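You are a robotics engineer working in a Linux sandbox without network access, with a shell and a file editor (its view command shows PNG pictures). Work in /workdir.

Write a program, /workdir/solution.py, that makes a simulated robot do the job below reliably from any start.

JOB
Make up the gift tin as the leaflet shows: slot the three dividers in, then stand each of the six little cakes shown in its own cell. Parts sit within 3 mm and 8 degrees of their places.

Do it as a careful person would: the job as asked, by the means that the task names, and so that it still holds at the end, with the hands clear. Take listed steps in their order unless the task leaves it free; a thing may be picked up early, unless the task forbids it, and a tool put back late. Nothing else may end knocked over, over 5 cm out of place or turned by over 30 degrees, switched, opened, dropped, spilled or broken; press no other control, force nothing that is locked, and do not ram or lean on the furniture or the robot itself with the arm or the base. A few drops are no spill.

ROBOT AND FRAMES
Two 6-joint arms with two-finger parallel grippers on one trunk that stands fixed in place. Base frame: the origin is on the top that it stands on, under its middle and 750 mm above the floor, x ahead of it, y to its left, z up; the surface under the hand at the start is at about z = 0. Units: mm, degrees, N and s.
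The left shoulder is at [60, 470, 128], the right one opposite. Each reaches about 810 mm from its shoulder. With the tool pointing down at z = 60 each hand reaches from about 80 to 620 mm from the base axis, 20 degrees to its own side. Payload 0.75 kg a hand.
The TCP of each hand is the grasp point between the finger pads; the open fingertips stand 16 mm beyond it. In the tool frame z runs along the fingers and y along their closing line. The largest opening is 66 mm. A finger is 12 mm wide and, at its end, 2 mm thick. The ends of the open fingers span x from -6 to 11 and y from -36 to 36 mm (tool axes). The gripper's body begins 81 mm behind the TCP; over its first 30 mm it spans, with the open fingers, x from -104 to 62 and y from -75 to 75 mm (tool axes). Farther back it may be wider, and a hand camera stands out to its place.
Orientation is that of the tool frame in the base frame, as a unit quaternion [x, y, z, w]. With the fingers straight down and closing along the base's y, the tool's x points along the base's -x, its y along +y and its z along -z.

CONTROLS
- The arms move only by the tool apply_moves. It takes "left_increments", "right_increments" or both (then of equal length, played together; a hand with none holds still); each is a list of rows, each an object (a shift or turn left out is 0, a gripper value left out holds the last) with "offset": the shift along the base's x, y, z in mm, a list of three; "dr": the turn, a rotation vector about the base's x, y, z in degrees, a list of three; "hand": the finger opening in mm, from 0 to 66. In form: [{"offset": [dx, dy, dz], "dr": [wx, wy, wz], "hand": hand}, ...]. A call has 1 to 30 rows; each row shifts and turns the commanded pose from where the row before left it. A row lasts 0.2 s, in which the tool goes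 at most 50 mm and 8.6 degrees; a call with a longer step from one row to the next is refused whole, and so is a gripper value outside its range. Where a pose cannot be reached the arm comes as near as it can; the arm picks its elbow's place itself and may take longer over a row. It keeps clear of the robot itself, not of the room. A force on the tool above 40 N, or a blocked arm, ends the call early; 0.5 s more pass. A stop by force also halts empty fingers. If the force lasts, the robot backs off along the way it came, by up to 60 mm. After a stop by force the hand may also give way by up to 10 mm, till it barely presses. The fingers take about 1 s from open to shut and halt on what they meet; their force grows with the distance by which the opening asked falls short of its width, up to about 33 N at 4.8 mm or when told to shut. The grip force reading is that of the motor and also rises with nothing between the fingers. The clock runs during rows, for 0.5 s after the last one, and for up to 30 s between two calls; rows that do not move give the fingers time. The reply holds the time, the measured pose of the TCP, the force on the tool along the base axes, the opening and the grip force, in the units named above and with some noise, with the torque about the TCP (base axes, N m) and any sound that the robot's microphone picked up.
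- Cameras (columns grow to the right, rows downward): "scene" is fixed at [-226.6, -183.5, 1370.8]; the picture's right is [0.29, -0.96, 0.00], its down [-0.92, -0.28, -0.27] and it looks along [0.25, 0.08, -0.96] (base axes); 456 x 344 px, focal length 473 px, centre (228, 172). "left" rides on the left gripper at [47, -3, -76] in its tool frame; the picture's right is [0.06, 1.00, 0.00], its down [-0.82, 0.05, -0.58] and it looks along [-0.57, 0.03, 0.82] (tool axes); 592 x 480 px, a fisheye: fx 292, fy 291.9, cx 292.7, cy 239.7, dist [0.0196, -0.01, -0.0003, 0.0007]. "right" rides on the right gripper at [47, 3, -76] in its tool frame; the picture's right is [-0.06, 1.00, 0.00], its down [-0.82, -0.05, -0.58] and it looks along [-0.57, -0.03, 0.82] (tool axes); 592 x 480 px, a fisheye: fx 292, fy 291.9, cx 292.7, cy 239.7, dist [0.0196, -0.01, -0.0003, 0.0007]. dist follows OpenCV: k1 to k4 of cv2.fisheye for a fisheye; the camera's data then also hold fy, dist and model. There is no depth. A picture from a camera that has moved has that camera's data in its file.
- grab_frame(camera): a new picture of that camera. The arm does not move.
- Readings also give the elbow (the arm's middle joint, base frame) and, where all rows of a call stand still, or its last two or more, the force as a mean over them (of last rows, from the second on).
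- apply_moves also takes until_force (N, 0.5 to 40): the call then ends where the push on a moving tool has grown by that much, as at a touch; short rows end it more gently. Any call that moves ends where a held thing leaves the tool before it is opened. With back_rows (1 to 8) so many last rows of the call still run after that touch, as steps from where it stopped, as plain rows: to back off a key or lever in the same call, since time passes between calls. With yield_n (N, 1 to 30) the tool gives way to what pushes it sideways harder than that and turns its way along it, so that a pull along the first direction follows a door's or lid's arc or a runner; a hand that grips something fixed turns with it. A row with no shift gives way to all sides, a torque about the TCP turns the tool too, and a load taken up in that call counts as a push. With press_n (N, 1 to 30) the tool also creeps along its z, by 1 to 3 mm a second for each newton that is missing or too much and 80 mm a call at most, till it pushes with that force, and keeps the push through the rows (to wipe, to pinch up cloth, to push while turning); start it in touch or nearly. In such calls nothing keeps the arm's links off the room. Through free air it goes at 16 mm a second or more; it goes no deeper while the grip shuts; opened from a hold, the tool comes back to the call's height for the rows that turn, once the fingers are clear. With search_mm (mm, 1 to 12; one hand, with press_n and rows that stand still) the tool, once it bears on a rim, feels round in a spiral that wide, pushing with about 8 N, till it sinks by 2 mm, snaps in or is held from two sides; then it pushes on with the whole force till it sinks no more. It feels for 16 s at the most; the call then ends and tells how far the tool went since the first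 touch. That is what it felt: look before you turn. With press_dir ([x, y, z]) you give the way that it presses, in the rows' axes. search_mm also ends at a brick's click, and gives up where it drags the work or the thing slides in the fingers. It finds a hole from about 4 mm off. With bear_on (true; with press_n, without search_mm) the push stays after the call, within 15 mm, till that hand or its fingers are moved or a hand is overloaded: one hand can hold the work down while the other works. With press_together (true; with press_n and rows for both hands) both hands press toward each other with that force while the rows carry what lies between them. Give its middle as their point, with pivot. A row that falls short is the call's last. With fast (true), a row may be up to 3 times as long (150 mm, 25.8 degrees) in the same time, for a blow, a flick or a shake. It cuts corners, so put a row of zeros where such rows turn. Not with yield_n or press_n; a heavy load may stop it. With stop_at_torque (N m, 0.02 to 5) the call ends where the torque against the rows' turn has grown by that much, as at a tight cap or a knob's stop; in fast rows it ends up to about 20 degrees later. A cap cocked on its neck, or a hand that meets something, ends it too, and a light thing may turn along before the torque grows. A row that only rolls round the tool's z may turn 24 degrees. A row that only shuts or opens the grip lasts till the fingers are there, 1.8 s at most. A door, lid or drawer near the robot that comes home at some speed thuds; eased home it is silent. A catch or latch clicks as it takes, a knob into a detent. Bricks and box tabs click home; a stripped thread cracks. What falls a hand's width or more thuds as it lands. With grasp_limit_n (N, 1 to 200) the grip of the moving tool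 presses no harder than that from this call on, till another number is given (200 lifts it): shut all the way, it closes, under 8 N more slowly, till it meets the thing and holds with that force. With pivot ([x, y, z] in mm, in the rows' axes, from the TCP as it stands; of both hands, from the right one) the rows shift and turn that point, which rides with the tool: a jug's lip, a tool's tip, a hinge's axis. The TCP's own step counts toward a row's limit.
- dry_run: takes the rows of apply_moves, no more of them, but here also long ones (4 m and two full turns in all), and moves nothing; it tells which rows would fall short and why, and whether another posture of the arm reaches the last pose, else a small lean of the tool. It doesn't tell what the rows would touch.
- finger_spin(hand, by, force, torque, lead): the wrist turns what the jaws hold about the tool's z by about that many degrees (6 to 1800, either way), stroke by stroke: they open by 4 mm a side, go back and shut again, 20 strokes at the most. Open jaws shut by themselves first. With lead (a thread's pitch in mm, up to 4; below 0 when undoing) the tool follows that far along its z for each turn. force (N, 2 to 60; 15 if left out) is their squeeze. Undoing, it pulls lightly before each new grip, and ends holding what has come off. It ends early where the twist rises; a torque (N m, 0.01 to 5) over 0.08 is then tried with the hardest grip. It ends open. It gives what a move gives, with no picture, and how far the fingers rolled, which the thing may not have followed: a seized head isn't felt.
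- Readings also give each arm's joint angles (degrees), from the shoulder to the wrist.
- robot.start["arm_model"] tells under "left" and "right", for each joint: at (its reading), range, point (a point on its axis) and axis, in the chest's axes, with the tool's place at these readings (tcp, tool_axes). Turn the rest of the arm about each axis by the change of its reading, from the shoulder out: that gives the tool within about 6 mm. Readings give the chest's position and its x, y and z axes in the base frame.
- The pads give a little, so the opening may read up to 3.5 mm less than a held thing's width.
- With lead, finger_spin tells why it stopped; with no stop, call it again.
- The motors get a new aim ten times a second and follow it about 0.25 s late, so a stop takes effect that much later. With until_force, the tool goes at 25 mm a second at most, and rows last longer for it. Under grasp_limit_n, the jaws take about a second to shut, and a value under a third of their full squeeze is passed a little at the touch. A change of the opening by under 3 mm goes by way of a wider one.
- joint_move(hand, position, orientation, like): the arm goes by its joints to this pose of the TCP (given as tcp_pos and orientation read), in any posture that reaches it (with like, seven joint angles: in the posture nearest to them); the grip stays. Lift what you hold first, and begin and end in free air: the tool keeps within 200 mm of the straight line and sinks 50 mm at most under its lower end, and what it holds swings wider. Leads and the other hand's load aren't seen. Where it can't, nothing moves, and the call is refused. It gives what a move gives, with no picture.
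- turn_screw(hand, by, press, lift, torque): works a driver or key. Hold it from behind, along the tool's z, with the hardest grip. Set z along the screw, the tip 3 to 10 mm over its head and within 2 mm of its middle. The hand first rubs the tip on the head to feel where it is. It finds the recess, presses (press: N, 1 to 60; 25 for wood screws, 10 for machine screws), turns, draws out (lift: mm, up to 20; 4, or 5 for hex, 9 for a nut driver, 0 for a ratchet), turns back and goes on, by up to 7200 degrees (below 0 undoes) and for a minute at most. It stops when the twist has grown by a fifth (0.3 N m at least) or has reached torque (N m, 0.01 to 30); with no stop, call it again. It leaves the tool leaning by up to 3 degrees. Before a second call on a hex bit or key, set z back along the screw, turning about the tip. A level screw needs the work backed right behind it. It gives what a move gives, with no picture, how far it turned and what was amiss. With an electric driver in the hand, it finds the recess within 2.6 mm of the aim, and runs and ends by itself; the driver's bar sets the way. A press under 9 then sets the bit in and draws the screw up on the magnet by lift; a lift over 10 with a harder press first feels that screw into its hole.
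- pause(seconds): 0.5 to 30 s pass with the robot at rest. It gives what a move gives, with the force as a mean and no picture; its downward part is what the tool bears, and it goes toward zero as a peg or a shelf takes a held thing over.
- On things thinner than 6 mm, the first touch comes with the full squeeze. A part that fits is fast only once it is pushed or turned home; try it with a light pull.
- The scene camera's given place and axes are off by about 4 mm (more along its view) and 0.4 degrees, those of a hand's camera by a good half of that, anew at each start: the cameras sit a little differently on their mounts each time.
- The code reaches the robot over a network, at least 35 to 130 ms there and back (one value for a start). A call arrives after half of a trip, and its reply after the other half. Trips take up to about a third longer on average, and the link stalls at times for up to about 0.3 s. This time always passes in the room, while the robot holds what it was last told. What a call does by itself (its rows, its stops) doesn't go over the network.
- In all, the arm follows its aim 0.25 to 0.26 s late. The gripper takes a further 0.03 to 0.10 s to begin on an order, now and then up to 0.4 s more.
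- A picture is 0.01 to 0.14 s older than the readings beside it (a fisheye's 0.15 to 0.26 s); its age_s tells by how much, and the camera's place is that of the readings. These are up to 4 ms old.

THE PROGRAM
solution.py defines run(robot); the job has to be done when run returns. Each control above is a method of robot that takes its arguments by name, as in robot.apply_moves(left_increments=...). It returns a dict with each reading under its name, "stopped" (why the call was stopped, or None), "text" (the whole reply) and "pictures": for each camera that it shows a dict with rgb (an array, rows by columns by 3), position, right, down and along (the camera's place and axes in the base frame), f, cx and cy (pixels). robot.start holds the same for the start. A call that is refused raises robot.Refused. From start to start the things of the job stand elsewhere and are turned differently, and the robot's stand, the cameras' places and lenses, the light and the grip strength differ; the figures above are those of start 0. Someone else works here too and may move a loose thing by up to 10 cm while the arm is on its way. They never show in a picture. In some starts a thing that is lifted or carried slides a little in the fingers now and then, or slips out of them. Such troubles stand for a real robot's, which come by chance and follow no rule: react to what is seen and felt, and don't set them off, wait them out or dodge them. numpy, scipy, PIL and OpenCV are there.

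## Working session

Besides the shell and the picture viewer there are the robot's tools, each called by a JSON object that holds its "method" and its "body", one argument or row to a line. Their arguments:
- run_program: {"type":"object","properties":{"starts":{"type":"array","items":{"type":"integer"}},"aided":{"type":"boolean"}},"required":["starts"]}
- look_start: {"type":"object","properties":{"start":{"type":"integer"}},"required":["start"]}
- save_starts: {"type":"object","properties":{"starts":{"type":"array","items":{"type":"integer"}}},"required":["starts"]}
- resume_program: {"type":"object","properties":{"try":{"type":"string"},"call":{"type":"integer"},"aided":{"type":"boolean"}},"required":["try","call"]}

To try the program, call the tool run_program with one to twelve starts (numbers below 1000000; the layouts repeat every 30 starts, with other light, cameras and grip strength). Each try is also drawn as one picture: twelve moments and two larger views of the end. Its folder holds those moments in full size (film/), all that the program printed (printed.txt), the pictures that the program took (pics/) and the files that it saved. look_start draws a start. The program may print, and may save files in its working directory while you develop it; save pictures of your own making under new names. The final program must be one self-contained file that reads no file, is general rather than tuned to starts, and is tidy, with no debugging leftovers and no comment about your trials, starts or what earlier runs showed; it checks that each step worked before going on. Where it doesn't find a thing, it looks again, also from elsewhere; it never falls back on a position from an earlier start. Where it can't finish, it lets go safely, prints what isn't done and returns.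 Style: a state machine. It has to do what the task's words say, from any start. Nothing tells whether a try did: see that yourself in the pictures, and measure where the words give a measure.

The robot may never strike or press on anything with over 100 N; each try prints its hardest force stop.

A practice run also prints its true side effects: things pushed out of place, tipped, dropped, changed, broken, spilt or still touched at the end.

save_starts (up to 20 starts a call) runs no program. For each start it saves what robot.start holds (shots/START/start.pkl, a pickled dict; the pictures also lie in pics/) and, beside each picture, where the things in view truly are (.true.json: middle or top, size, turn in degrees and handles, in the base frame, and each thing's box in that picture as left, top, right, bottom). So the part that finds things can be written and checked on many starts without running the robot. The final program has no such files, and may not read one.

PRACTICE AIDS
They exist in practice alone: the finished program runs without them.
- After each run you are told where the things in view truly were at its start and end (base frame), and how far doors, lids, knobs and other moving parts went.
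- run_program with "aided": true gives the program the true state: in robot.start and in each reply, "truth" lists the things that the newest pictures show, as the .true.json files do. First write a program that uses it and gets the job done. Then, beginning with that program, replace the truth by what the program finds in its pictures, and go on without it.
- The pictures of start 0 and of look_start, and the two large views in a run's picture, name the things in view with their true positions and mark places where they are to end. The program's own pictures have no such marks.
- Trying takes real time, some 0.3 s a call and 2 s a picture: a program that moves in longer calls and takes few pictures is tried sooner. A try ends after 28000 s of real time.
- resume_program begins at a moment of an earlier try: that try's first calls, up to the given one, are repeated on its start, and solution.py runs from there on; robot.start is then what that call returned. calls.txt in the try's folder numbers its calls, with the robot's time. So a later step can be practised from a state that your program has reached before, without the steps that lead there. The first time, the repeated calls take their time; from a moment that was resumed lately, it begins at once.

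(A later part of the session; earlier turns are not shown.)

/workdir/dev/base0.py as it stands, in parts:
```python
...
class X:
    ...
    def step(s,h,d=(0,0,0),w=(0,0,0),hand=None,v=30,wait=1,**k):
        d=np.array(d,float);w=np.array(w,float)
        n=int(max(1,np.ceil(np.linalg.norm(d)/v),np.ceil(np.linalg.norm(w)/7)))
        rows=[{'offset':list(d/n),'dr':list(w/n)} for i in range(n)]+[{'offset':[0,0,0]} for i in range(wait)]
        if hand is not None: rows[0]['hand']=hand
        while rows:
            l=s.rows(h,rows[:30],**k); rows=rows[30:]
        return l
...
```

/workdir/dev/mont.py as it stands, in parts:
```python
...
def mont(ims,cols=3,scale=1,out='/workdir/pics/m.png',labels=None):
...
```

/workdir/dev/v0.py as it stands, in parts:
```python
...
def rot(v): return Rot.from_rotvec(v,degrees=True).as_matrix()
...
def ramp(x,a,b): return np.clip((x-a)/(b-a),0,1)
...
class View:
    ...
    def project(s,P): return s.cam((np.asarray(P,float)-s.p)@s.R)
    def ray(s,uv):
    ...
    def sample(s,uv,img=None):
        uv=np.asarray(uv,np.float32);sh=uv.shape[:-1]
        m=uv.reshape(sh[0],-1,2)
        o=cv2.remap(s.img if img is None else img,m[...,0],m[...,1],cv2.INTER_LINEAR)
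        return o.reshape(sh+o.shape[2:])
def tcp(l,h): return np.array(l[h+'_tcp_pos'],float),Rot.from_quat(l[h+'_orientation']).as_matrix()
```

View /workdir/pics/m.png

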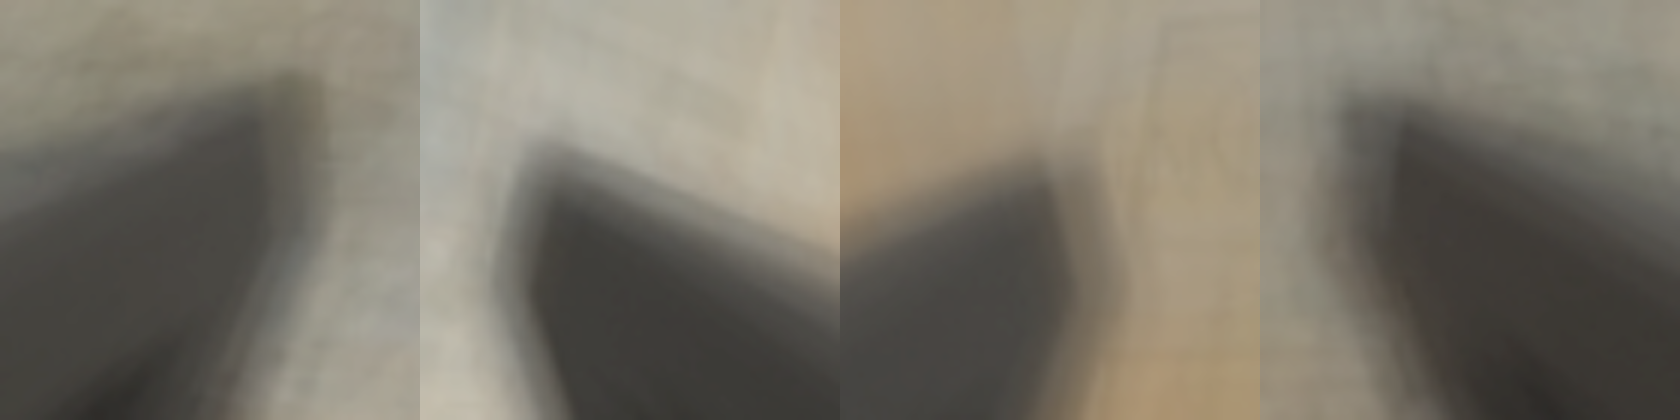

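```bash
cd /workdir; cat >> dev/v0.py <<'E'
def find_edges(v,uv,n,reach,test,gap=3,pull=1.0):
    """search along n; side a is at -n, side b at +n"""
    pad=gap+2;k=np.arange(-reach-pad,reach+pad+1)
    t=np.stack([-n[:,1],n[:,0]],1)
    pts=uv[:,None,None]+n[:,None,None]*k[None,:,None,None]+t[:,None,None]*np.array([-1.5,0,1.5])[None,None,:,None]
    pr=v.sample(pts).mean(2)
    sm=ndimage.gaussian_filter1d(pr,0.7,axis=1)
    i=np.arange(pad,len(k)-pad)
    a,b=sm[:,i-gap],sm[:,i+gap]
    d=b-a;c=np.linalg.norm(d,axis=2)+1e-6;d=d/c[...,None]
    gr=np.gradient(sm,axis=1)
    g0,g1,g2=[(gr[:,i+j]*d).sum(2) for j in(-1,0,1)]
    q=test(a,b)*(g1>=g0)*(g1>g2)*ramp(g1,2,7)
    sc=q*np.sqrt(np.maximum(g1,0))*np.exp(-pull*(k[i]/reach)**2)
    j=sc.argmax(1);r=np.arange(len(uv))
    off=k[i][j]+np.clip(0.5*(g0-g2)[r,j]/np.minimum((g0-2*g1+g2)[r,j],-1e-6),-.5,.5)
    return off,q[r,j]
def normals(v,P,T,N):
    uv=v.project(P);t=v.project(P+0.1*T)-uv;t/=np.linalg.norm(t,axis=1,keepdims=True)+1e-12
    n=np.stack([-t[:,1],t[:,0]],1);n*=np.sign(((v.project(P+0.1*N)-uv)*n).sum(1))[:,None]
    return uv,n
E
cat > dev/f2.py <<'E'
import sys; sys.path.insert(0,'dev')
from v0 import *; from mont import *
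from scipy.optimize import least_squares
np.set_printoptions(precision=2,suppress=True,linewidth=200)
NOM={'left':(np.array([46.74,-2.66,-75.47]),rot([-28.0784,-26.4409,83.6161])),'right':(np.array([46.81,3.05,-76.56]),rot([-26.8839,-28.5125,90.2329]))}
G=[]
for r in ['005_start2','005_start21','005_start54']:
    L=pickle.load(open(f'runs/{r}/log.pkl','rb'))
    for h in NOM: G.append((h,[(View(e['pic']),e['last'][h+'_gripper_width']) for e in L[:14] if e['cam']==h and e['tag']!='w0']));print([w for v,w in G[-1][1]])
for s in range(40):
    d=pickle.load(open(f'shots/{s}/start.pkl','rb'))
    for h in NOM: G.append((h,[(View(d['pictures'][h]),d[h+'_gripper_width'])]))
def model(g,w):
    P=[];T=[];N=[]
    for s in(-1,1):
        for a,b,nn,lo,hi,m in [((g[0],g[1],16),(g[2],g[3],-4),(1,0,1),.1,.95,12),((5,g[4],16),(-5,g[9],16),(0,-1,0),.2,.8,8),((g[5],g[6],16),(g[7],g[8],-30),(0,-1,0),.1,.95,14)]:
            a=(np.array(a)+[0,w/2,0])*[1,s,1];b=(np.array(b)+[0,w/2,0])*[1,s,1]
            for t in np.linspace(lo,hi,m): P.append(a+(b-a)*t);T.append((b-a)/np.linalg.norm(b-a));N.append(np.array(nn)*[1,s,1])
    return np.array(P),np.array(T),np.array(N,float)
v=G[2][1][0][0];v.p,v.R=NOM['left']
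def tri(a,b):
    ra,rb=v.ray(np.array([a,b],float));pb=v.p*[1,-1,1];rb=rb*[1,-1,1]
    t=np.linalg.lstsq(np.c_[ra,-rb],pb-v.p,rcond=None)[0];return v.p+ra*t[0]
print(tri((204,172),(387,183)),tri((205,196),(381,204)),tri((139,403),(435,412)),tri((83,213),(511,240)),tri((48,290),(537,310)))
g=np.array([6,1.5,13,15,0,-6,0,-20,4,0.])
test=lambda a,b: ramp(a.max(-1),130,100)*ramp(b.sum(-1)/(a.sum(-1)+10),1.2,1.5)
X=np.zeros((len(G),6))
def setv(v,h,x): v.p=NOM[h][0]+x[:3];v.R=rot(x[3:])@NOM[h][1]
for it,reach in enumerate([22,12,6,3,3]):
    M=[]
    for i,(h,vs) in enumerate(G):
        for v,w in vs:
            setv(v,h,X[i]);P,T,N=model(g,w);uv,n=normals(v,P,T,N);o,q=find_edges(v,uv,n,reach,test)
            M.append((i,h,v,w,uv+n*o[:,None],n,q))
    for k in range(4):
        n_=len(g)+6*len(G);H=np.zeros((n_,n_));b=np.zeros(n_);res=[]
        for i,h,v,w,m,n,q in M:
            def f(g,x): setv(v,h,x);return ((v.project(model(g,w)[0])-m)*n).sum(1)
            r=f(g,X[i]);J=np.array([(f(g+e[:len(g)]*1e-3,X[i]+e[len(g):]*1e-3)-r)/1e-3 for e in np.eye(len(g)+6)]).T
            sg=max(.3,reach/8);W=q/(1+(r/sg)**2)/sg**2/4;ix=np.r_[:len(g),len(g)+6*i:len(g)+6*i+6]
            H[np.ix_(ix,ix)]+=J.T@(J*W[:,None]);b[ix]-=J.T@(W*r);res+=list(r[q>.5])
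        pr=np.r_[np.full(len(g),1e-3),np.tile([1/2,1/2,1/2,25,25,25],len(G))];H+=np.diag(pr);b[len(g):]-=pr[len(g):]*X.ravel()
        d=np.linalg.solve(H,b);g=g+d[:len(g)];X+=d[len(g):].reshape(-1,6)
    print(g,np.median(np.abs(res)),len(res))
print(X[:16]);print(X[0::2].mean(0),X[1::2].mean(0),X.std(0),np.abs(X).max(0))
ims=[]
for i,h,v,w,m,n,q in [M[12],M[15],M[40]]:
    setv(v,h,X[i]);im=cv2.resize(v.raw[130:400,60:540,::-1],None,fx=2,fy=2)
    for p in v.project(model(g,w)[0]): cv2.circle(im,(int((p[0]-60)*2+1),int((p[1]-130)*2+1)),1,(0,0,255),-1)
    ims.append(im)
mont(ims[:2],2)
E
python3 dev/f2.py
```

```text
[66.1, 50.2, 35.0, 20.1, 8.0, 66.1]
[66.1, 50.2, 35.0, 20.1, 8.0, 66.1]
[65.9, 49.9, 35.1, 19.9, 8.2, 65.9]
[65.9, 49.9, 35.1, 19.9, 8.2, 65.9]
[66.1, 50.2, 35.0, 20.1, 8.0, 65.4]
[66.1, 50.2, 35.0, 20.1, 8.0, 66.1]
[ 18.87 -23.53  -7.77] [  8.2  -26.16  -0.38] [ -6.59 -29.04 -56.56] [ 30.81 -27.54 -49.26] [ 24.81 -30.84 -57.25]
[  8.37  -1.96  13.06  -4.73  -0.46  -1.88  -0.09 -18.69   4.59   0.52] 0.6311817551721448 7832
[  7.75   0.37  14.37  -2.06  -0.37  -1.68  -0.16 -18.54   4.56   0.35] 0.4175223442844738 7044
[  8.26   0.85  14.87  -1.89  -0.33  -1.72  -0.15 -18.57   4.57   0.27] 0.2699370267468477 7575
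[  8.19   0.79  15.22  -1.69  -0.27  -1.7   -0.15 -18.52   4.55   0.18] 0.165203624662 7475
[  8.21   0.6   15.18  -1.04  -0.24  -1.7   -0.15 -18.47   4.53   0.17] 0.14869537435070648 7480
[[-2.03  0.88  2.7  -0.13  0.   -0.24]
 [ 1.14 -2.61 -1.39  0.2   0.    0.07]
 [ 0.24 -1.18 -3.8  -0.14 -0.01 -0.18]
 [-1.07  2.66 -1.75  0.14 -0.04  0.11]
 [-1.66 -1.69 -0.65 -0.01  0.03 -0.19]
 [-0.07  1.8   1.56 -0.14 -0.    0.22]
 [ 0.95 -1.31  3.02 -0.11  0.07  0.13]
 [ 0.09  2.9  -0.46  0.03  0.02 -0.23]
 [ 2.71  0.61 -1.54 -0.04 -0.   -0.08]
 [-0.65  1.26  2.25 -0.06  0.06  0.15]
 [-1.97  1.02  2.84 -0.05  0.   -0.22]
 [ 1.16 -2.66 -1.41  0.15  0.01  0.06]
 [-2.   -1.61 -0.59  0.05 -0.07 -0.15]
 [ 2.51 -2.75 -0.12  0.07  0.09  0.08]
 [-1.09  1.07  2.16  0.01  0.04 -0.18]
 [-2.94 -2.95  0.98  0.01 -0.    0.13]]
[-0.25 -0.35  0.13 -0.02 -0.01 -0.08] [ 0.25 -0.05  0.22  0.    0.02  0.06] [1.66 1.44 2.37 0.08 0.05 0.12] [4.16 3.42 6.77 0.2  0.15 0.26]
```

View /workdir/pics/m.png

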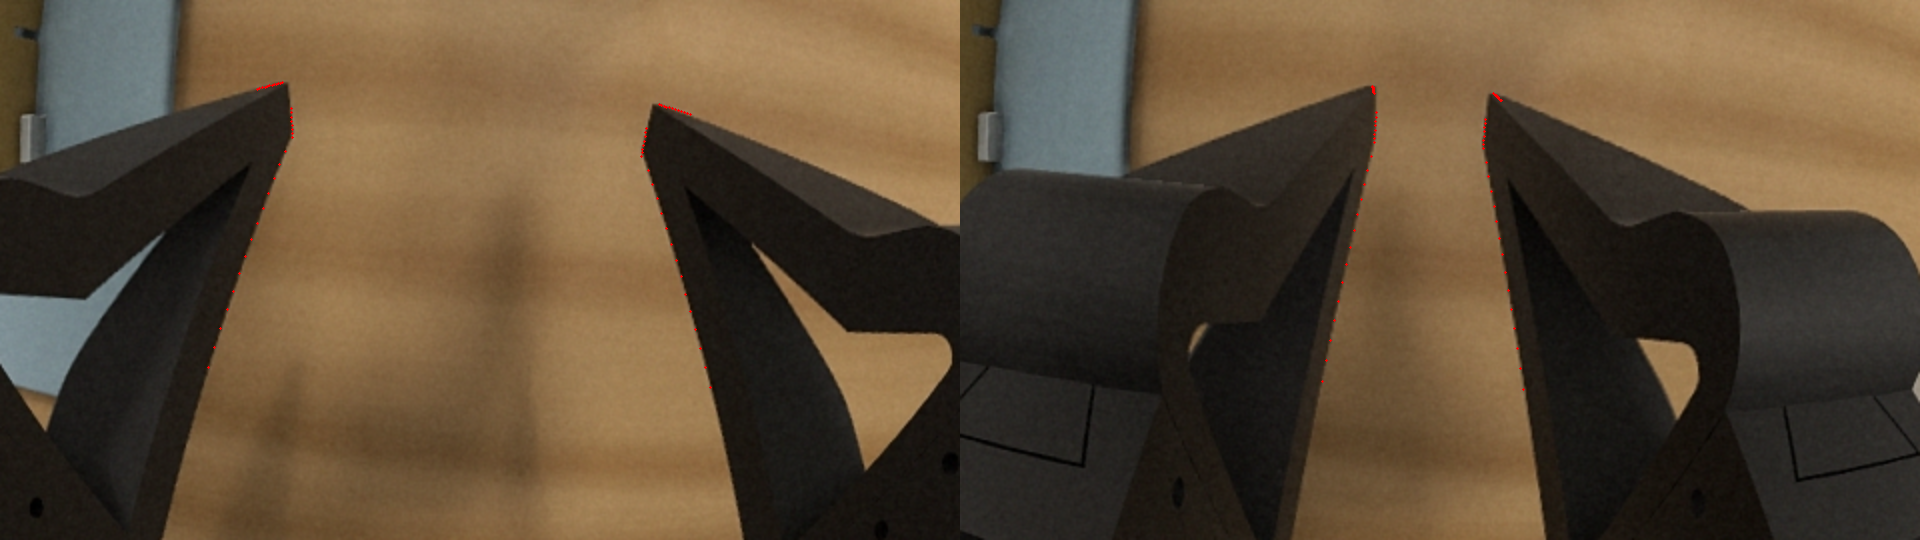

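```bash
cd /workdir; python3 - <<'E'
s=open('dev/f2.py').read()
s=s.replace("g=np.array([6,1.5,13,15,0,-6,0,-20,4,0.])","""v.p=NOM['left'][0]+[.24,-1.18,-3.8]
n1=np.cross(*v.ray(np.array([(203.5,171.5),(72.5,217.5)])));n2=np.cross(*v.ray(np.array([(266,173.5),(145,217.5)])))
def at(z): return np.linalg.solve([n1,n2,[0,0,1]],[n1@(v.p+[0,33,0]),n2@(v.p+[0,10,0]),z])
print(at(16),at(-20))
g=np.array([at(16)[0],-at(16)[1],at(-20)[0],-at(-20)[1],0,-1.7,0,-18.5,4.5,0.])""").replace("(g[2],g[3],-4)","(g[2],g[3],-20)").replace("((5,g[4],16),(-5,g[9],16)","((8,g[4],16),(-2,g[9],16)").replace("(1,0,1)","(1,.5,1)").replace("[22,12,6,3,3]","[14,8,6,3,3,3]")
open('dev/f2.py','w').write(s)
E
python3 dev/f2.py | tail -26
```

```text
[66.1, 50.2, 35.0, 20.1, 8.0, 66.1]
[ 18.87 -23.53  -7.77] [  8.2  -26.16  -0.38] [ -6.59 -29.04 -56.56] [ 30.81 -27.54 -49.26] [ 24.81 -30.84 -57.25]
[ 7.71 -1.17 16.  ] [ 10.45 -28.54 -20.  ]
[  7.98   1.42  16.04  15.7   -0.09  -1.65  -0.22 -18.57   4.52  -0.07] 0.3197136828989816 7737
[  7.98   1.89  15.22  17.55  -0.08  -1.71  -0.16 -18.52   4.53  -0.1 ] 0.14654452075365526 7592
[  8.     1.88  15.19  17.62  -0.09  -1.75  -0.15 -18.54   4.54  -0.11] 0.10982255978907525 7520
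[  7.98   1.93  15.18  17.6   -0.09  -1.77  -0.14 -18.57   4.55  -0.11] 0.07795187594847253 7320
[  7.98   1.93  15.18  17.6   -0.09  -1.78  -0.14 -18.57   4.55  -0.12] 0.07744993740697878 7290
[  7.98   1.93  15.18  17.6   -0.09  -1.78  -0.14 -18.57   4.55  -0.12] 0.07716114605117283 7292
[[-2.15  0.92  2.78 -0.13  0.07 -0.21]
 [ 1.19 -2.64 -1.17  0.19 -0.02  0.06]
 [ 0.17 -1.02 -3.73 -0.1   0.04 -0.08]
 [-1.11  2.51 -1.75  0.12 -0.03  0.  ]
 [-1.83 -1.53 -0.73  0.02  0.11 -0.08]
 [-0.11  1.66  1.71 -0.15  0.04  0.13]
 [ 0.98 -1.28  3.11 -0.13  0.04  0.17]
 [ 0.    2.93 -0.59  0.06 -0.01 -0.23]
 [ 2.72  0.54 -1.42 -0.03  0.03 -0.14]
 [-0.69  1.13  2.26 -0.06  0.06  0.03]
 [-2.09  1.12  2.81 -0.04  0.01 -0.14]
 [ 1.2  -2.7  -1.3   0.16 -0.02  0.02]
 [-2.07 -1.55 -0.66  0.05 -0.08 -0.09]
 [ 2.3  -2.71 -0.95  0.08  0.07  0.1 ]
 [-1.11  1.15  2.16  0.01  0.02 -0.11]
 [-3.02 -2.88  0.71  0.01 -0.09  0.2 ]]
[-0.18 -0.34 -0.08 -0.03 -0.01 -0.04] [ 0.18 -0.07  0.03  0.02  0.01  0.04] [1.6  1.41 2.49 0.09 0.06 0.12] [3.8  3.36 7.38 0.21 0.18 0.35]
```

View /workdir/pics/m.png

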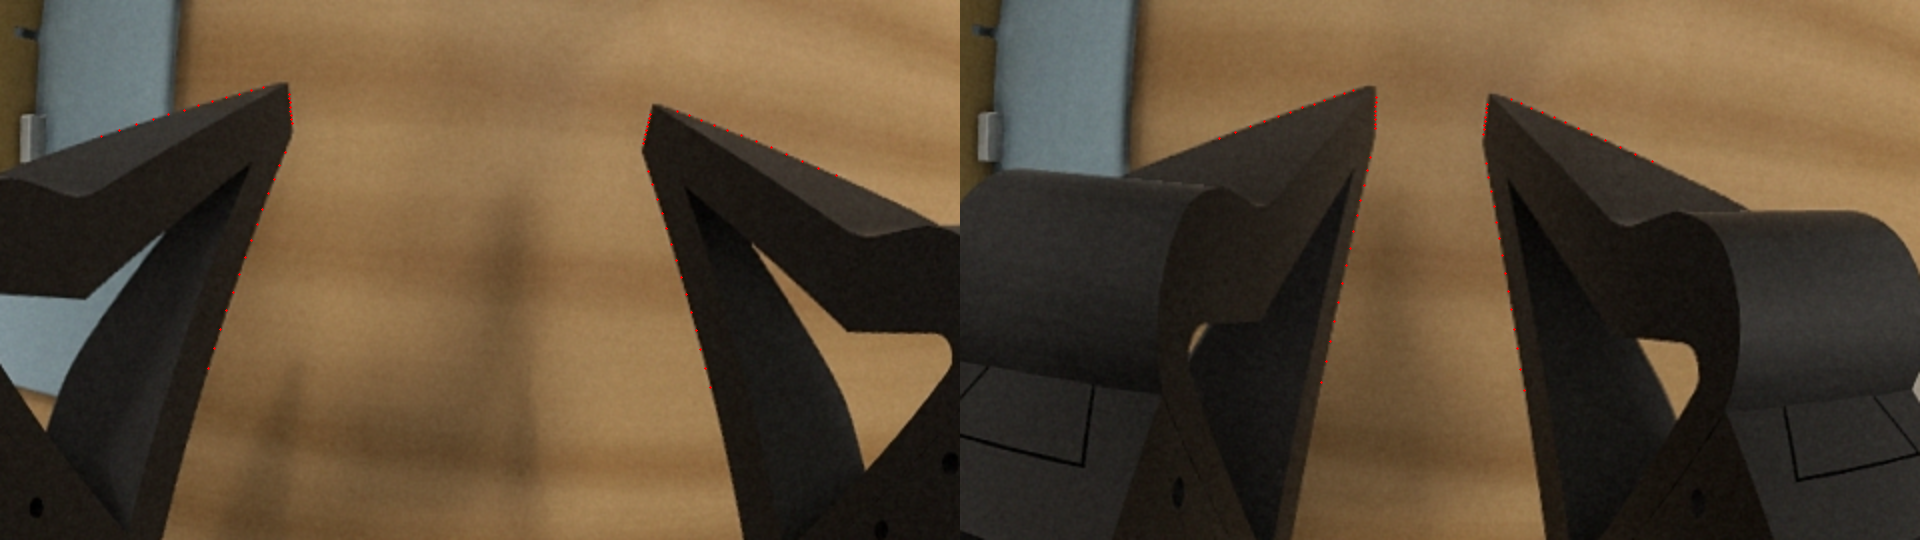

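```bash
cd /workdir; cat >> dev/v0.py <<'E'
def chroma(c):
    c=c+4;return np.log(c[...,0]/c[...,1]),np.log(c[...,2]/c[...,1]),c.max(-1)
def is_blue(c):
    r,b,v=chroma(c);return ramp(r,-.08,-.15)*ramp(r,-.45,-.38)*ramp(b,.02,.06)*ramp(v,45,65)
def is_wood(c):
    r,b,v=chroma(c);return ramp(r,.04,.1)*ramp(b,-.15,-.25)*ramp(b,-.75,-.6)*ramp(v,50,80)
def is_tin(c):
    r,b,v=chroma(c);return ramp(r,0,-.08)*ramp(b,.08,.03)*ramp(b,-.5,-.4)*ramp(v,135,115)
def is_floor(c):
    r,b,v=chroma(c);return ramp(r,-.2,-.13)*ramp(r,.12,.06)*ramp(b,-.35,-.25)*ramp(b,.04,-.02)*ramp(v,55,80)
def brighter(a,b): return ramp(b.sum(-1)/(a.sum(-1)+10),1.15,1.4)
TESTS=[lambda a,b:is_blue(a)*is_wood(b),lambda a,b:is_tin(a)*is_blue(b)*brighter(a,b),lambda a,b:is_tin(a)*is_floor(b)*brighter(a,b),lambda a,b:is_wood(b)*ramp(chroma(a)[0],0.05,-.05)*ramp(chroma(a)[1],-.25,-.1)]
def finger_model(w):
    P=[];T=[];N=[]
    for s in(-1,1):
        for a,b,nn,lo,hi,m in [((7.98,1.93,16),(15.18,17.6,-20),(1,.5,1),.1,.95,12),((8,-.1,16),(-2,-.1,16),(0,-1,0),.2,.8,8),((-1.78,-.14,16),(-18.57,4.55,-30),(0,-1,0),.1,.95,14)]:
            a=(np.array(a)+[0,w/2,0])*[1,s,1];b=(np.array(b)+[0,w/2,0])*[1,s,1]
            for t in np.linspace(lo,hi,m): P.append(a+(b-a)*t);T.append((b-a)/np.linalg.norm(b-a));N.append(np.array(nn)*[1,s,1])
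    return np.array(P),np.array(T),np.array(N,float)
NOM={'left':(np.array([46.74,-2.66,-75.47]),rot([-28.0784,-26.4409,83.6161])),'right':(np.array([46.81,3.05,-76.56]),rot([-26.8839,-28.5125,90.2329]))}
def gn(f,x,q,sg,sig,n=3):
    for k in range(n):
        r=f(x);J=np.array([(f(x+e*1e-3)-r)/1e-3 for e in np.eye(len(x))]).T
        W=q/(1+(r/sg)**2)/sg**2/4
        H=J.T@(J*W[:,None])+np.diag(1/sig**2);x=x-np.linalg.solve(H,J.T@(W*r)+x/sig**2)
    return x,H,f(x)
def mount(pic,h,w):
    v=View(pic);x=np.zeros(6);P,T,N=finger_model(w)
    def setv(x): v.p=NOM[h][0]+x[:3];v.R=rot(x[3:])@NOM[h][1]
    for reach in[18,8,4,3]:
        setv(x);uv,n=normals(v,P,T,N);o,q=find_edges(v,uv,n,reach,lambda a,b: ramp(a.max(-1),130,100)*brighter(a,b));m=uv+n*o[:,None]
        def f(x): setv(x);return ((v.project(P)-m)*n).sum(1)
        x,H,r=gn(f,x,q,max(.3,reach/8),np.array([2,2,3,.15,.15,.15]))
    return v.p,v.R
E
cat > dev/t1.py <<'E'
import sys; sys.path.insert(0,'dev')
from v0 import *; from mont import *
np.set_printoptions(precision=2,suppress=True,linewidth=200)
# g: outer top a,b ; outer bottom a,b ; inner top a,b; inner bottom a,b ; ztop ; zfloor
g=np.array([62,91.5,62,91.5,60.5,90,60.5,90,36,9.5,0,0])
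def rect(a,b,z,step,trim):
    o=[]
    for N,h,l,l0 in[((1,0,0),a,b,0),((-1,0,0),a,b,0),((0,1,0),b,a,1),((0,-1,0),b,a,1)]:
        N=np.array(N,float);T=np.array([-N[1],N[0],0]);t=np.linspace(-1,1,step[l0])*trim[l0]
        o.append(np.concatenate([N*h+t[:,None]*T+[0,0,z],np.tile(np.r_[T,N],(len(t),1))],1))
    return np.vstack(o)
def model(g,C):
    bs=((80,32),(315,125));ts=((44,30),(86,56))
    E=[rect(130+g[10],320+g[10],8,*bs),rect(130+g[11],320+g[11],0,*bs),rect(g[0],g[1],g[8],*ts),rect(g[2],g[3],8,*ts),rect(g[4],g[5],g[8],*ts),rect(g[6],g[7],g[9],*ts)]
    k=np.concatenate([np.full(len(e),i) for i,e in enumerate(E)]);E=np.vstack(E)
    return E[:,:3]+C,E[:,3:6],E[:,6:],k
def measure(v,g,C,reach):
    P,T,N,k=model(g,C);d=v.p-P;face=(d*N).sum(1)/d[:,2]
    vis=np.choose(k,[face<0,face>0,face<0,face>0.05,face>0,face<-0.1])
    S=np.where((k>=4)[:,None],-N,N)
    uv,n=normals(v,P,T,S)
    vis&=(np.linalg.norm(uv-v.c,axis=1)<295)&(uv[:,1]>4)&(uv[:,1]<440)&(uv[:,0]>4)&(uv[:,0]<587)
    L=P-C;al=np.where(N[:,0]!=0,np.abs(np.abs(L[:,1])-30),np.abs(L[:,0]));vis&=(k<4)|(al>8)
    o=np.zeros(len(P));q=o.copy()
    for kk,t in enumerate([0,3,1,1,2,2]):
        m=vis&(k==kk)
        if m.any(): o[m],q[m]=find_edges(v,uv[m],n[m],reach,TESTS[t],gap=2 if kk in(2,4) else 3)
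    return uv+n*o[:,None],n,q,k
if __name__=='__main__':
  C=np.array([290,5,0.]);OUT=[]
  for r in ['004_start2','005_start2','005_start21','005_start54']:
    L=pickle.load(open(f'runs/{r}/log.pkl','rb'));MT={}
    for e in L:
        h=e['cam']
        if h=='scene':continue
        if h not in MT: MT[h]=mount(e['pic'],h,e['last'][h+'_gripper_width']);x=np.zeros(6)
        if e['tag'][0]=='w':continue
        v=View(e['pic']);p,R=tcp(e['last'],h)
        def setv(x,v=v,p=p,R=R,M=MT[h]): Rt=rot(x[3:])@R;v.p=p+x[:3]+Rt@M[0];v.R=Rt@M[1]
        x=np.zeros(6)
        for reach in[45,30,15,6,3]:
            setv(x);m,n,q,k=measure(v,g,C,reach);P=model(g,C)[0]
            def f(x): setv(x);return ((v.project(P)-m)*n).sum(1)
            x,H,res=gn(f,x,q,max(.5,reach/6),np.array([10,10,10,5,5,5.]))
        OUT.append(dict(r=r,h=h,v=v,x=x,setv=setv,last=e['last'],M=(m,n,q,k)))
  for it in range(4):
    Hs=np.eye(len(g))*.1;bs=np.zeros(len(g));RES=[]
    for o in OUT:
        v=o['v'];o['setv'](o['x']);m,n,q,k=o['M']=measure(v,g,C,3)
        def f(z): o['setv'](z[:6]);return ((v.project(model(z[6:],C)[0])-m)*n).sum(1)
        P=model(g,C)[0]
        def f2(x): o['setv'](x);return ((v.project(P)-m)*n).sum(1)
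        o['x'],H,r=gn(f2,o['x'],q,.5,np.array([10,10,10,5,5,5.]),2);o['sd']=np.sqrt(np.diag(np.linalg.inv(H)));o['res']=r
        z=np.r_[o['x'],g];J=np.array([(f(z+e*1e-3)-r)/1e-3 for e in np.eye(len(z))]).T;W=q/(1+(r/.5)**2)
        H=J.T@(J*W[:,None])+np.eye(len(z))*1e-3;b=J.T@(W*r);K=H[6:,:6]@np.linalg.inv(H[:6,:6]);Hs+=H[6:,6:]-K@H[:6,6:];bs+=b[6:]-K@b[:6]
        RES.append(np.c_[r,k][q>.5])
    g=g-np.linalg.solve(Hs,bs);RES=np.vstack(RES);print(g,[np.median(np.abs(RES[RES[:,1]==k,0])).round(2) for k in range(6)])
  for o in OUT[:19]+OUT[63:107:2]: print(o['r'],o['h'],o['x'],o['sd'],int(o['M'][2].sum()))
  pickle.dump([{k:o[k] for k in('r','h','x','sd','last')} for o in OUT],open('dev/loc.pkl','wb'))
  ims=[]
  for o in OUT[::26]:
    im=o['v'].raw[...,::-1].copy();m,n,q,k=o['M']
    for p,qq,r in zip(m,q,o['res']):
        if qq>.3: cv2.circle(im,(round(p[0]),round(p[1])),1,(0,255,0) if abs(r)<.7 else (0,0,255),-1)
    ims.append(im)
  mont(ims)
E
time python3 dev/t1.py
```

```text
[62.02 91.52 61.19 90.62 58.93 88.85 59.47 88.73 36.04 11.91 -0.3   0.15] [np.float64(0.1), np.float64(0.88), np.float64(0.2), np.float64(0.21), np.float64(0.35), np.float64(0.78)]
[62.07 91.57 60.82 90.44 58.22 88.5  59.04 88.36 35.95 12.82 -0.44  0.42] [np.float64(0.1), np.float64(0.42), np.float64(0.16), np.float64(0.24), np.float64(0.23), np.float64(0.35)]
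[62.09 91.61 60.64 90.43 57.8  88.38 58.93 88.31 35.88 13.03 -0.51  0.46] [np.float64(0.09), np.float64(0.15), np.float64(0.14), np.float64(0.21), np.float64(0.24), np.float64(0.19)]
[62.11 91.64 60.47 90.44 57.45 88.34 58.9  88.31 35.85 13.08 -0.54  0.39] [np.float64(0.09), np.float64(0.13), np.float64(0.13), np.float64(0.18), np.float64(0.22), np.float64(0.15)]
004_start2 left [-2.37 -4.84  0.38 -0.78 -0.8   8.07] [0.45 0.33 0.32 0.07 0.14 0.06] 173
004_start2 left [-5.1  -0.52  1.16 -2.15 -0.73  5.99] [0.39 0.4  0.31 0.13 0.15 0.17] 87
004_start2 left [-0.91  0.42  0.92 -0.42 -1.3   8.12] [0.63 0.3  0.35 0.07 0.15 0.08] 228
004_start2 left [-2.03 -1.58  0.51 -0.72 -1.    8.12] [0.33 0.26 0.17 0.05 0.1  0.06] 242
004_start2 left [-2.99 -0.67 -0.34 -1.05 -1.05  8.13] [0.26 0.18 0.2  0.06 0.11 0.05] 250
004_start2 left [-3.33 -3.53 -1.31 -0.9  -0.86  8.19] [0.16 0.26 0.13 0.05 0.09 0.07] 174
004_start2 left [-3.54 -3.65 -1.66 -0.93 -0.77  8.11] [0.16 0.12 0.12 0.05 0.1  0.09] 144
004_start2 left [-3.63 -3.61 -1.31 -1.15 -1.06  7.91] [0.15 0.21 0.13 0.1  0.11 0.1 ] 144
004_start2 left [-3.27 -3.78 -1.3  -0.91 -1.23  8.09] [0.2  0.41 0.26 0.24 0.14 0.2 ] 126
004_start2 left [-4.06 -4.29 -1.73 -1.04 -0.72  8.07] [0.35 0.27 0.27 0.08 0.13 0.06] 199
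004_start2 right [ 1.79 -4.01  2.2  -2.11  0.42  0.95] [0.7  0.35 0.24 0.09 0.21 0.08] 134
004_start2 right [ 3.54 -3.58  1.36 -2.33  0.37  0.22] [2.15 1.09 1.03 0.35 0.86 0.19] 75
004_start2 right [ 0.59 -0.    0.24 -0.22 -0.49  0.55] [ 8.63 10.    9.79  4.64  2.73  1.87] 54
004_start2 right [ 4.21 -4.24  2.34 -2.25  0.27  1.13] [0.33 0.36 0.25 0.09 0.11 0.08] 129
004_start2 right [ 1.59 -3.65  0.41 -1.69  0.64  1.35] [4.75 2.03 2.72 0.98 3.   0.82] 33
004_start2 right [ 0.49 -4.92  2.2  -1.71  0.16  1.68] [0.53 0.36 0.25 0.16 0.17 0.26] 89
004_start2 right [ 2.67 -4.5   2.45 -2.1   0.1   1.09] [0.22 0.18 0.18 0.06 0.09 0.05] 203
004_start2 right [ 2.59 -5.13  1.45 -2.   -0.05  1.06] [0.15 0.17 0.14 0.05 0.09 0.05] 197
005_start2 right [ 0.34 -2.63  7.75 -1.02  0.72  2.11] [0.36 0.29 0.28 0.11 0.16 0.11] 138
005_start21 right [ 2.42  2.64 -0.07 -1.49 -3.13  4.3 ] [0.19 0.13 0.19 0.07 0.12 0.09] 133
005_start21 right [ 0.23  2.46 -1.58 -1.44 -3.67  3.22] [0.35 0.32 0.19 0.13 0.16 0.08] 167
005_start21 right [ 2.96  3.57  3.26 -1.93 -3.78  4.16] [0.54 0.26 0.26 0.07 0.16 0.06] 213
005_start21 right [ 3.66  0.09 -0.31 -2.24 -3.2   4.43] [0.59 0.31 0.26 0.07 0.16 0.06] 238
005_start21 right [ 3.94 -1.29 -2.44 -1.68 -3.23  4.74] [0.42 0.44 0.3  0.11 0.13 0.07] 221
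005_start21 right [ 0.34  4.36  4.46 -2.1  -3.81  4.48] [0.25 0.28 0.31 0.1  0.11 0.11] 214
005_start21 right [ 5.05  1.69  3.69 -1.82 -3.11  5.43] [0.49 0.44 0.3  0.1  0.15 0.1 ] 240
005_start21 right [-0.51  1.03 -1.13 -2.4  -4.32  4.93] [0.38 0.26 0.39 0.07 0.13 0.07] 253
005_start21 right [ 4.53 -0.8  -0.31 -1.78 -3.44  4.64] [0.4  0.24 0.28 0.05 0.12 0.04] 322
005_start21 right [ 3.56 -0.35 -2.4  -1.64 -3.56  4.85] [0.37 0.27 0.32 0.07 0.13 0.05] 185
005_start21 right [-0.2   2.6   1.12 -2.24 -4.31  4.26] [0.43 0.28 0.55 0.1  0.14 0.1 ] 273
005_start21 left [ 1.53  8.09  4.13  0.36  1.67 -0.62] [0.33 0.23 0.22 0.09 0.12 0.07] 209
005_start21 left [ 1.09  5.67  3.55  0.95  1.76 -0.49] [0.27 0.25 0.16 0.1  0.11 0.07] 251
005_start21 left [ 1.2   4.08  1.45  0.64  1.63 -0.35] [0.22 0.22 0.21 0.05 0.1  0.05] 269
005_start21 left [ 0.56  5.   -0.55  0.97  0.9  -0.38] [0.47 0.23 0.38 0.09 0.13 0.08] 270
005_start21 left [ 1.56 10.25  0.45  0.83  1.23 -0.38] [0.31 0.2  0.29 0.06 0.12 0.06] 277
005_start21 left [ 0.54  2.93  2.53  0.07  1.57 -0.84] [0.34 0.31 0.41 0.07 0.13 0.05] 210
005_start21 left [ 0.69  5.16  2.58  0.65  1.86 -0.06] [0.43 0.45 0.2  0.15 0.14 0.11] 125
005_start21 left [ 0.62  3.43  0.32  0.37  1.29 -0.71] [0.42 0.32 0.27 0.05 0.11 0.05] 333
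005_start21 left [ 0.39  6.46  3.3   0.96  1.57 -0.24] [0.41 0.33 0.32 0.08 0.15 0.07] 235
005_start21 left [ 0.7   4.27  3.4   0.34  1.79 -0.37] [0.45 0.21 0.24 0.05 0.14 0.04] 257
005_start21 left [ 1.14  3.63  2.35  0.07  1.59 -0.8 ] [0.3  0.16 0.18 0.04 0.09 0.05] 284
real	0m38.474s
user	0m37.555s
sys	0m0.994s
```

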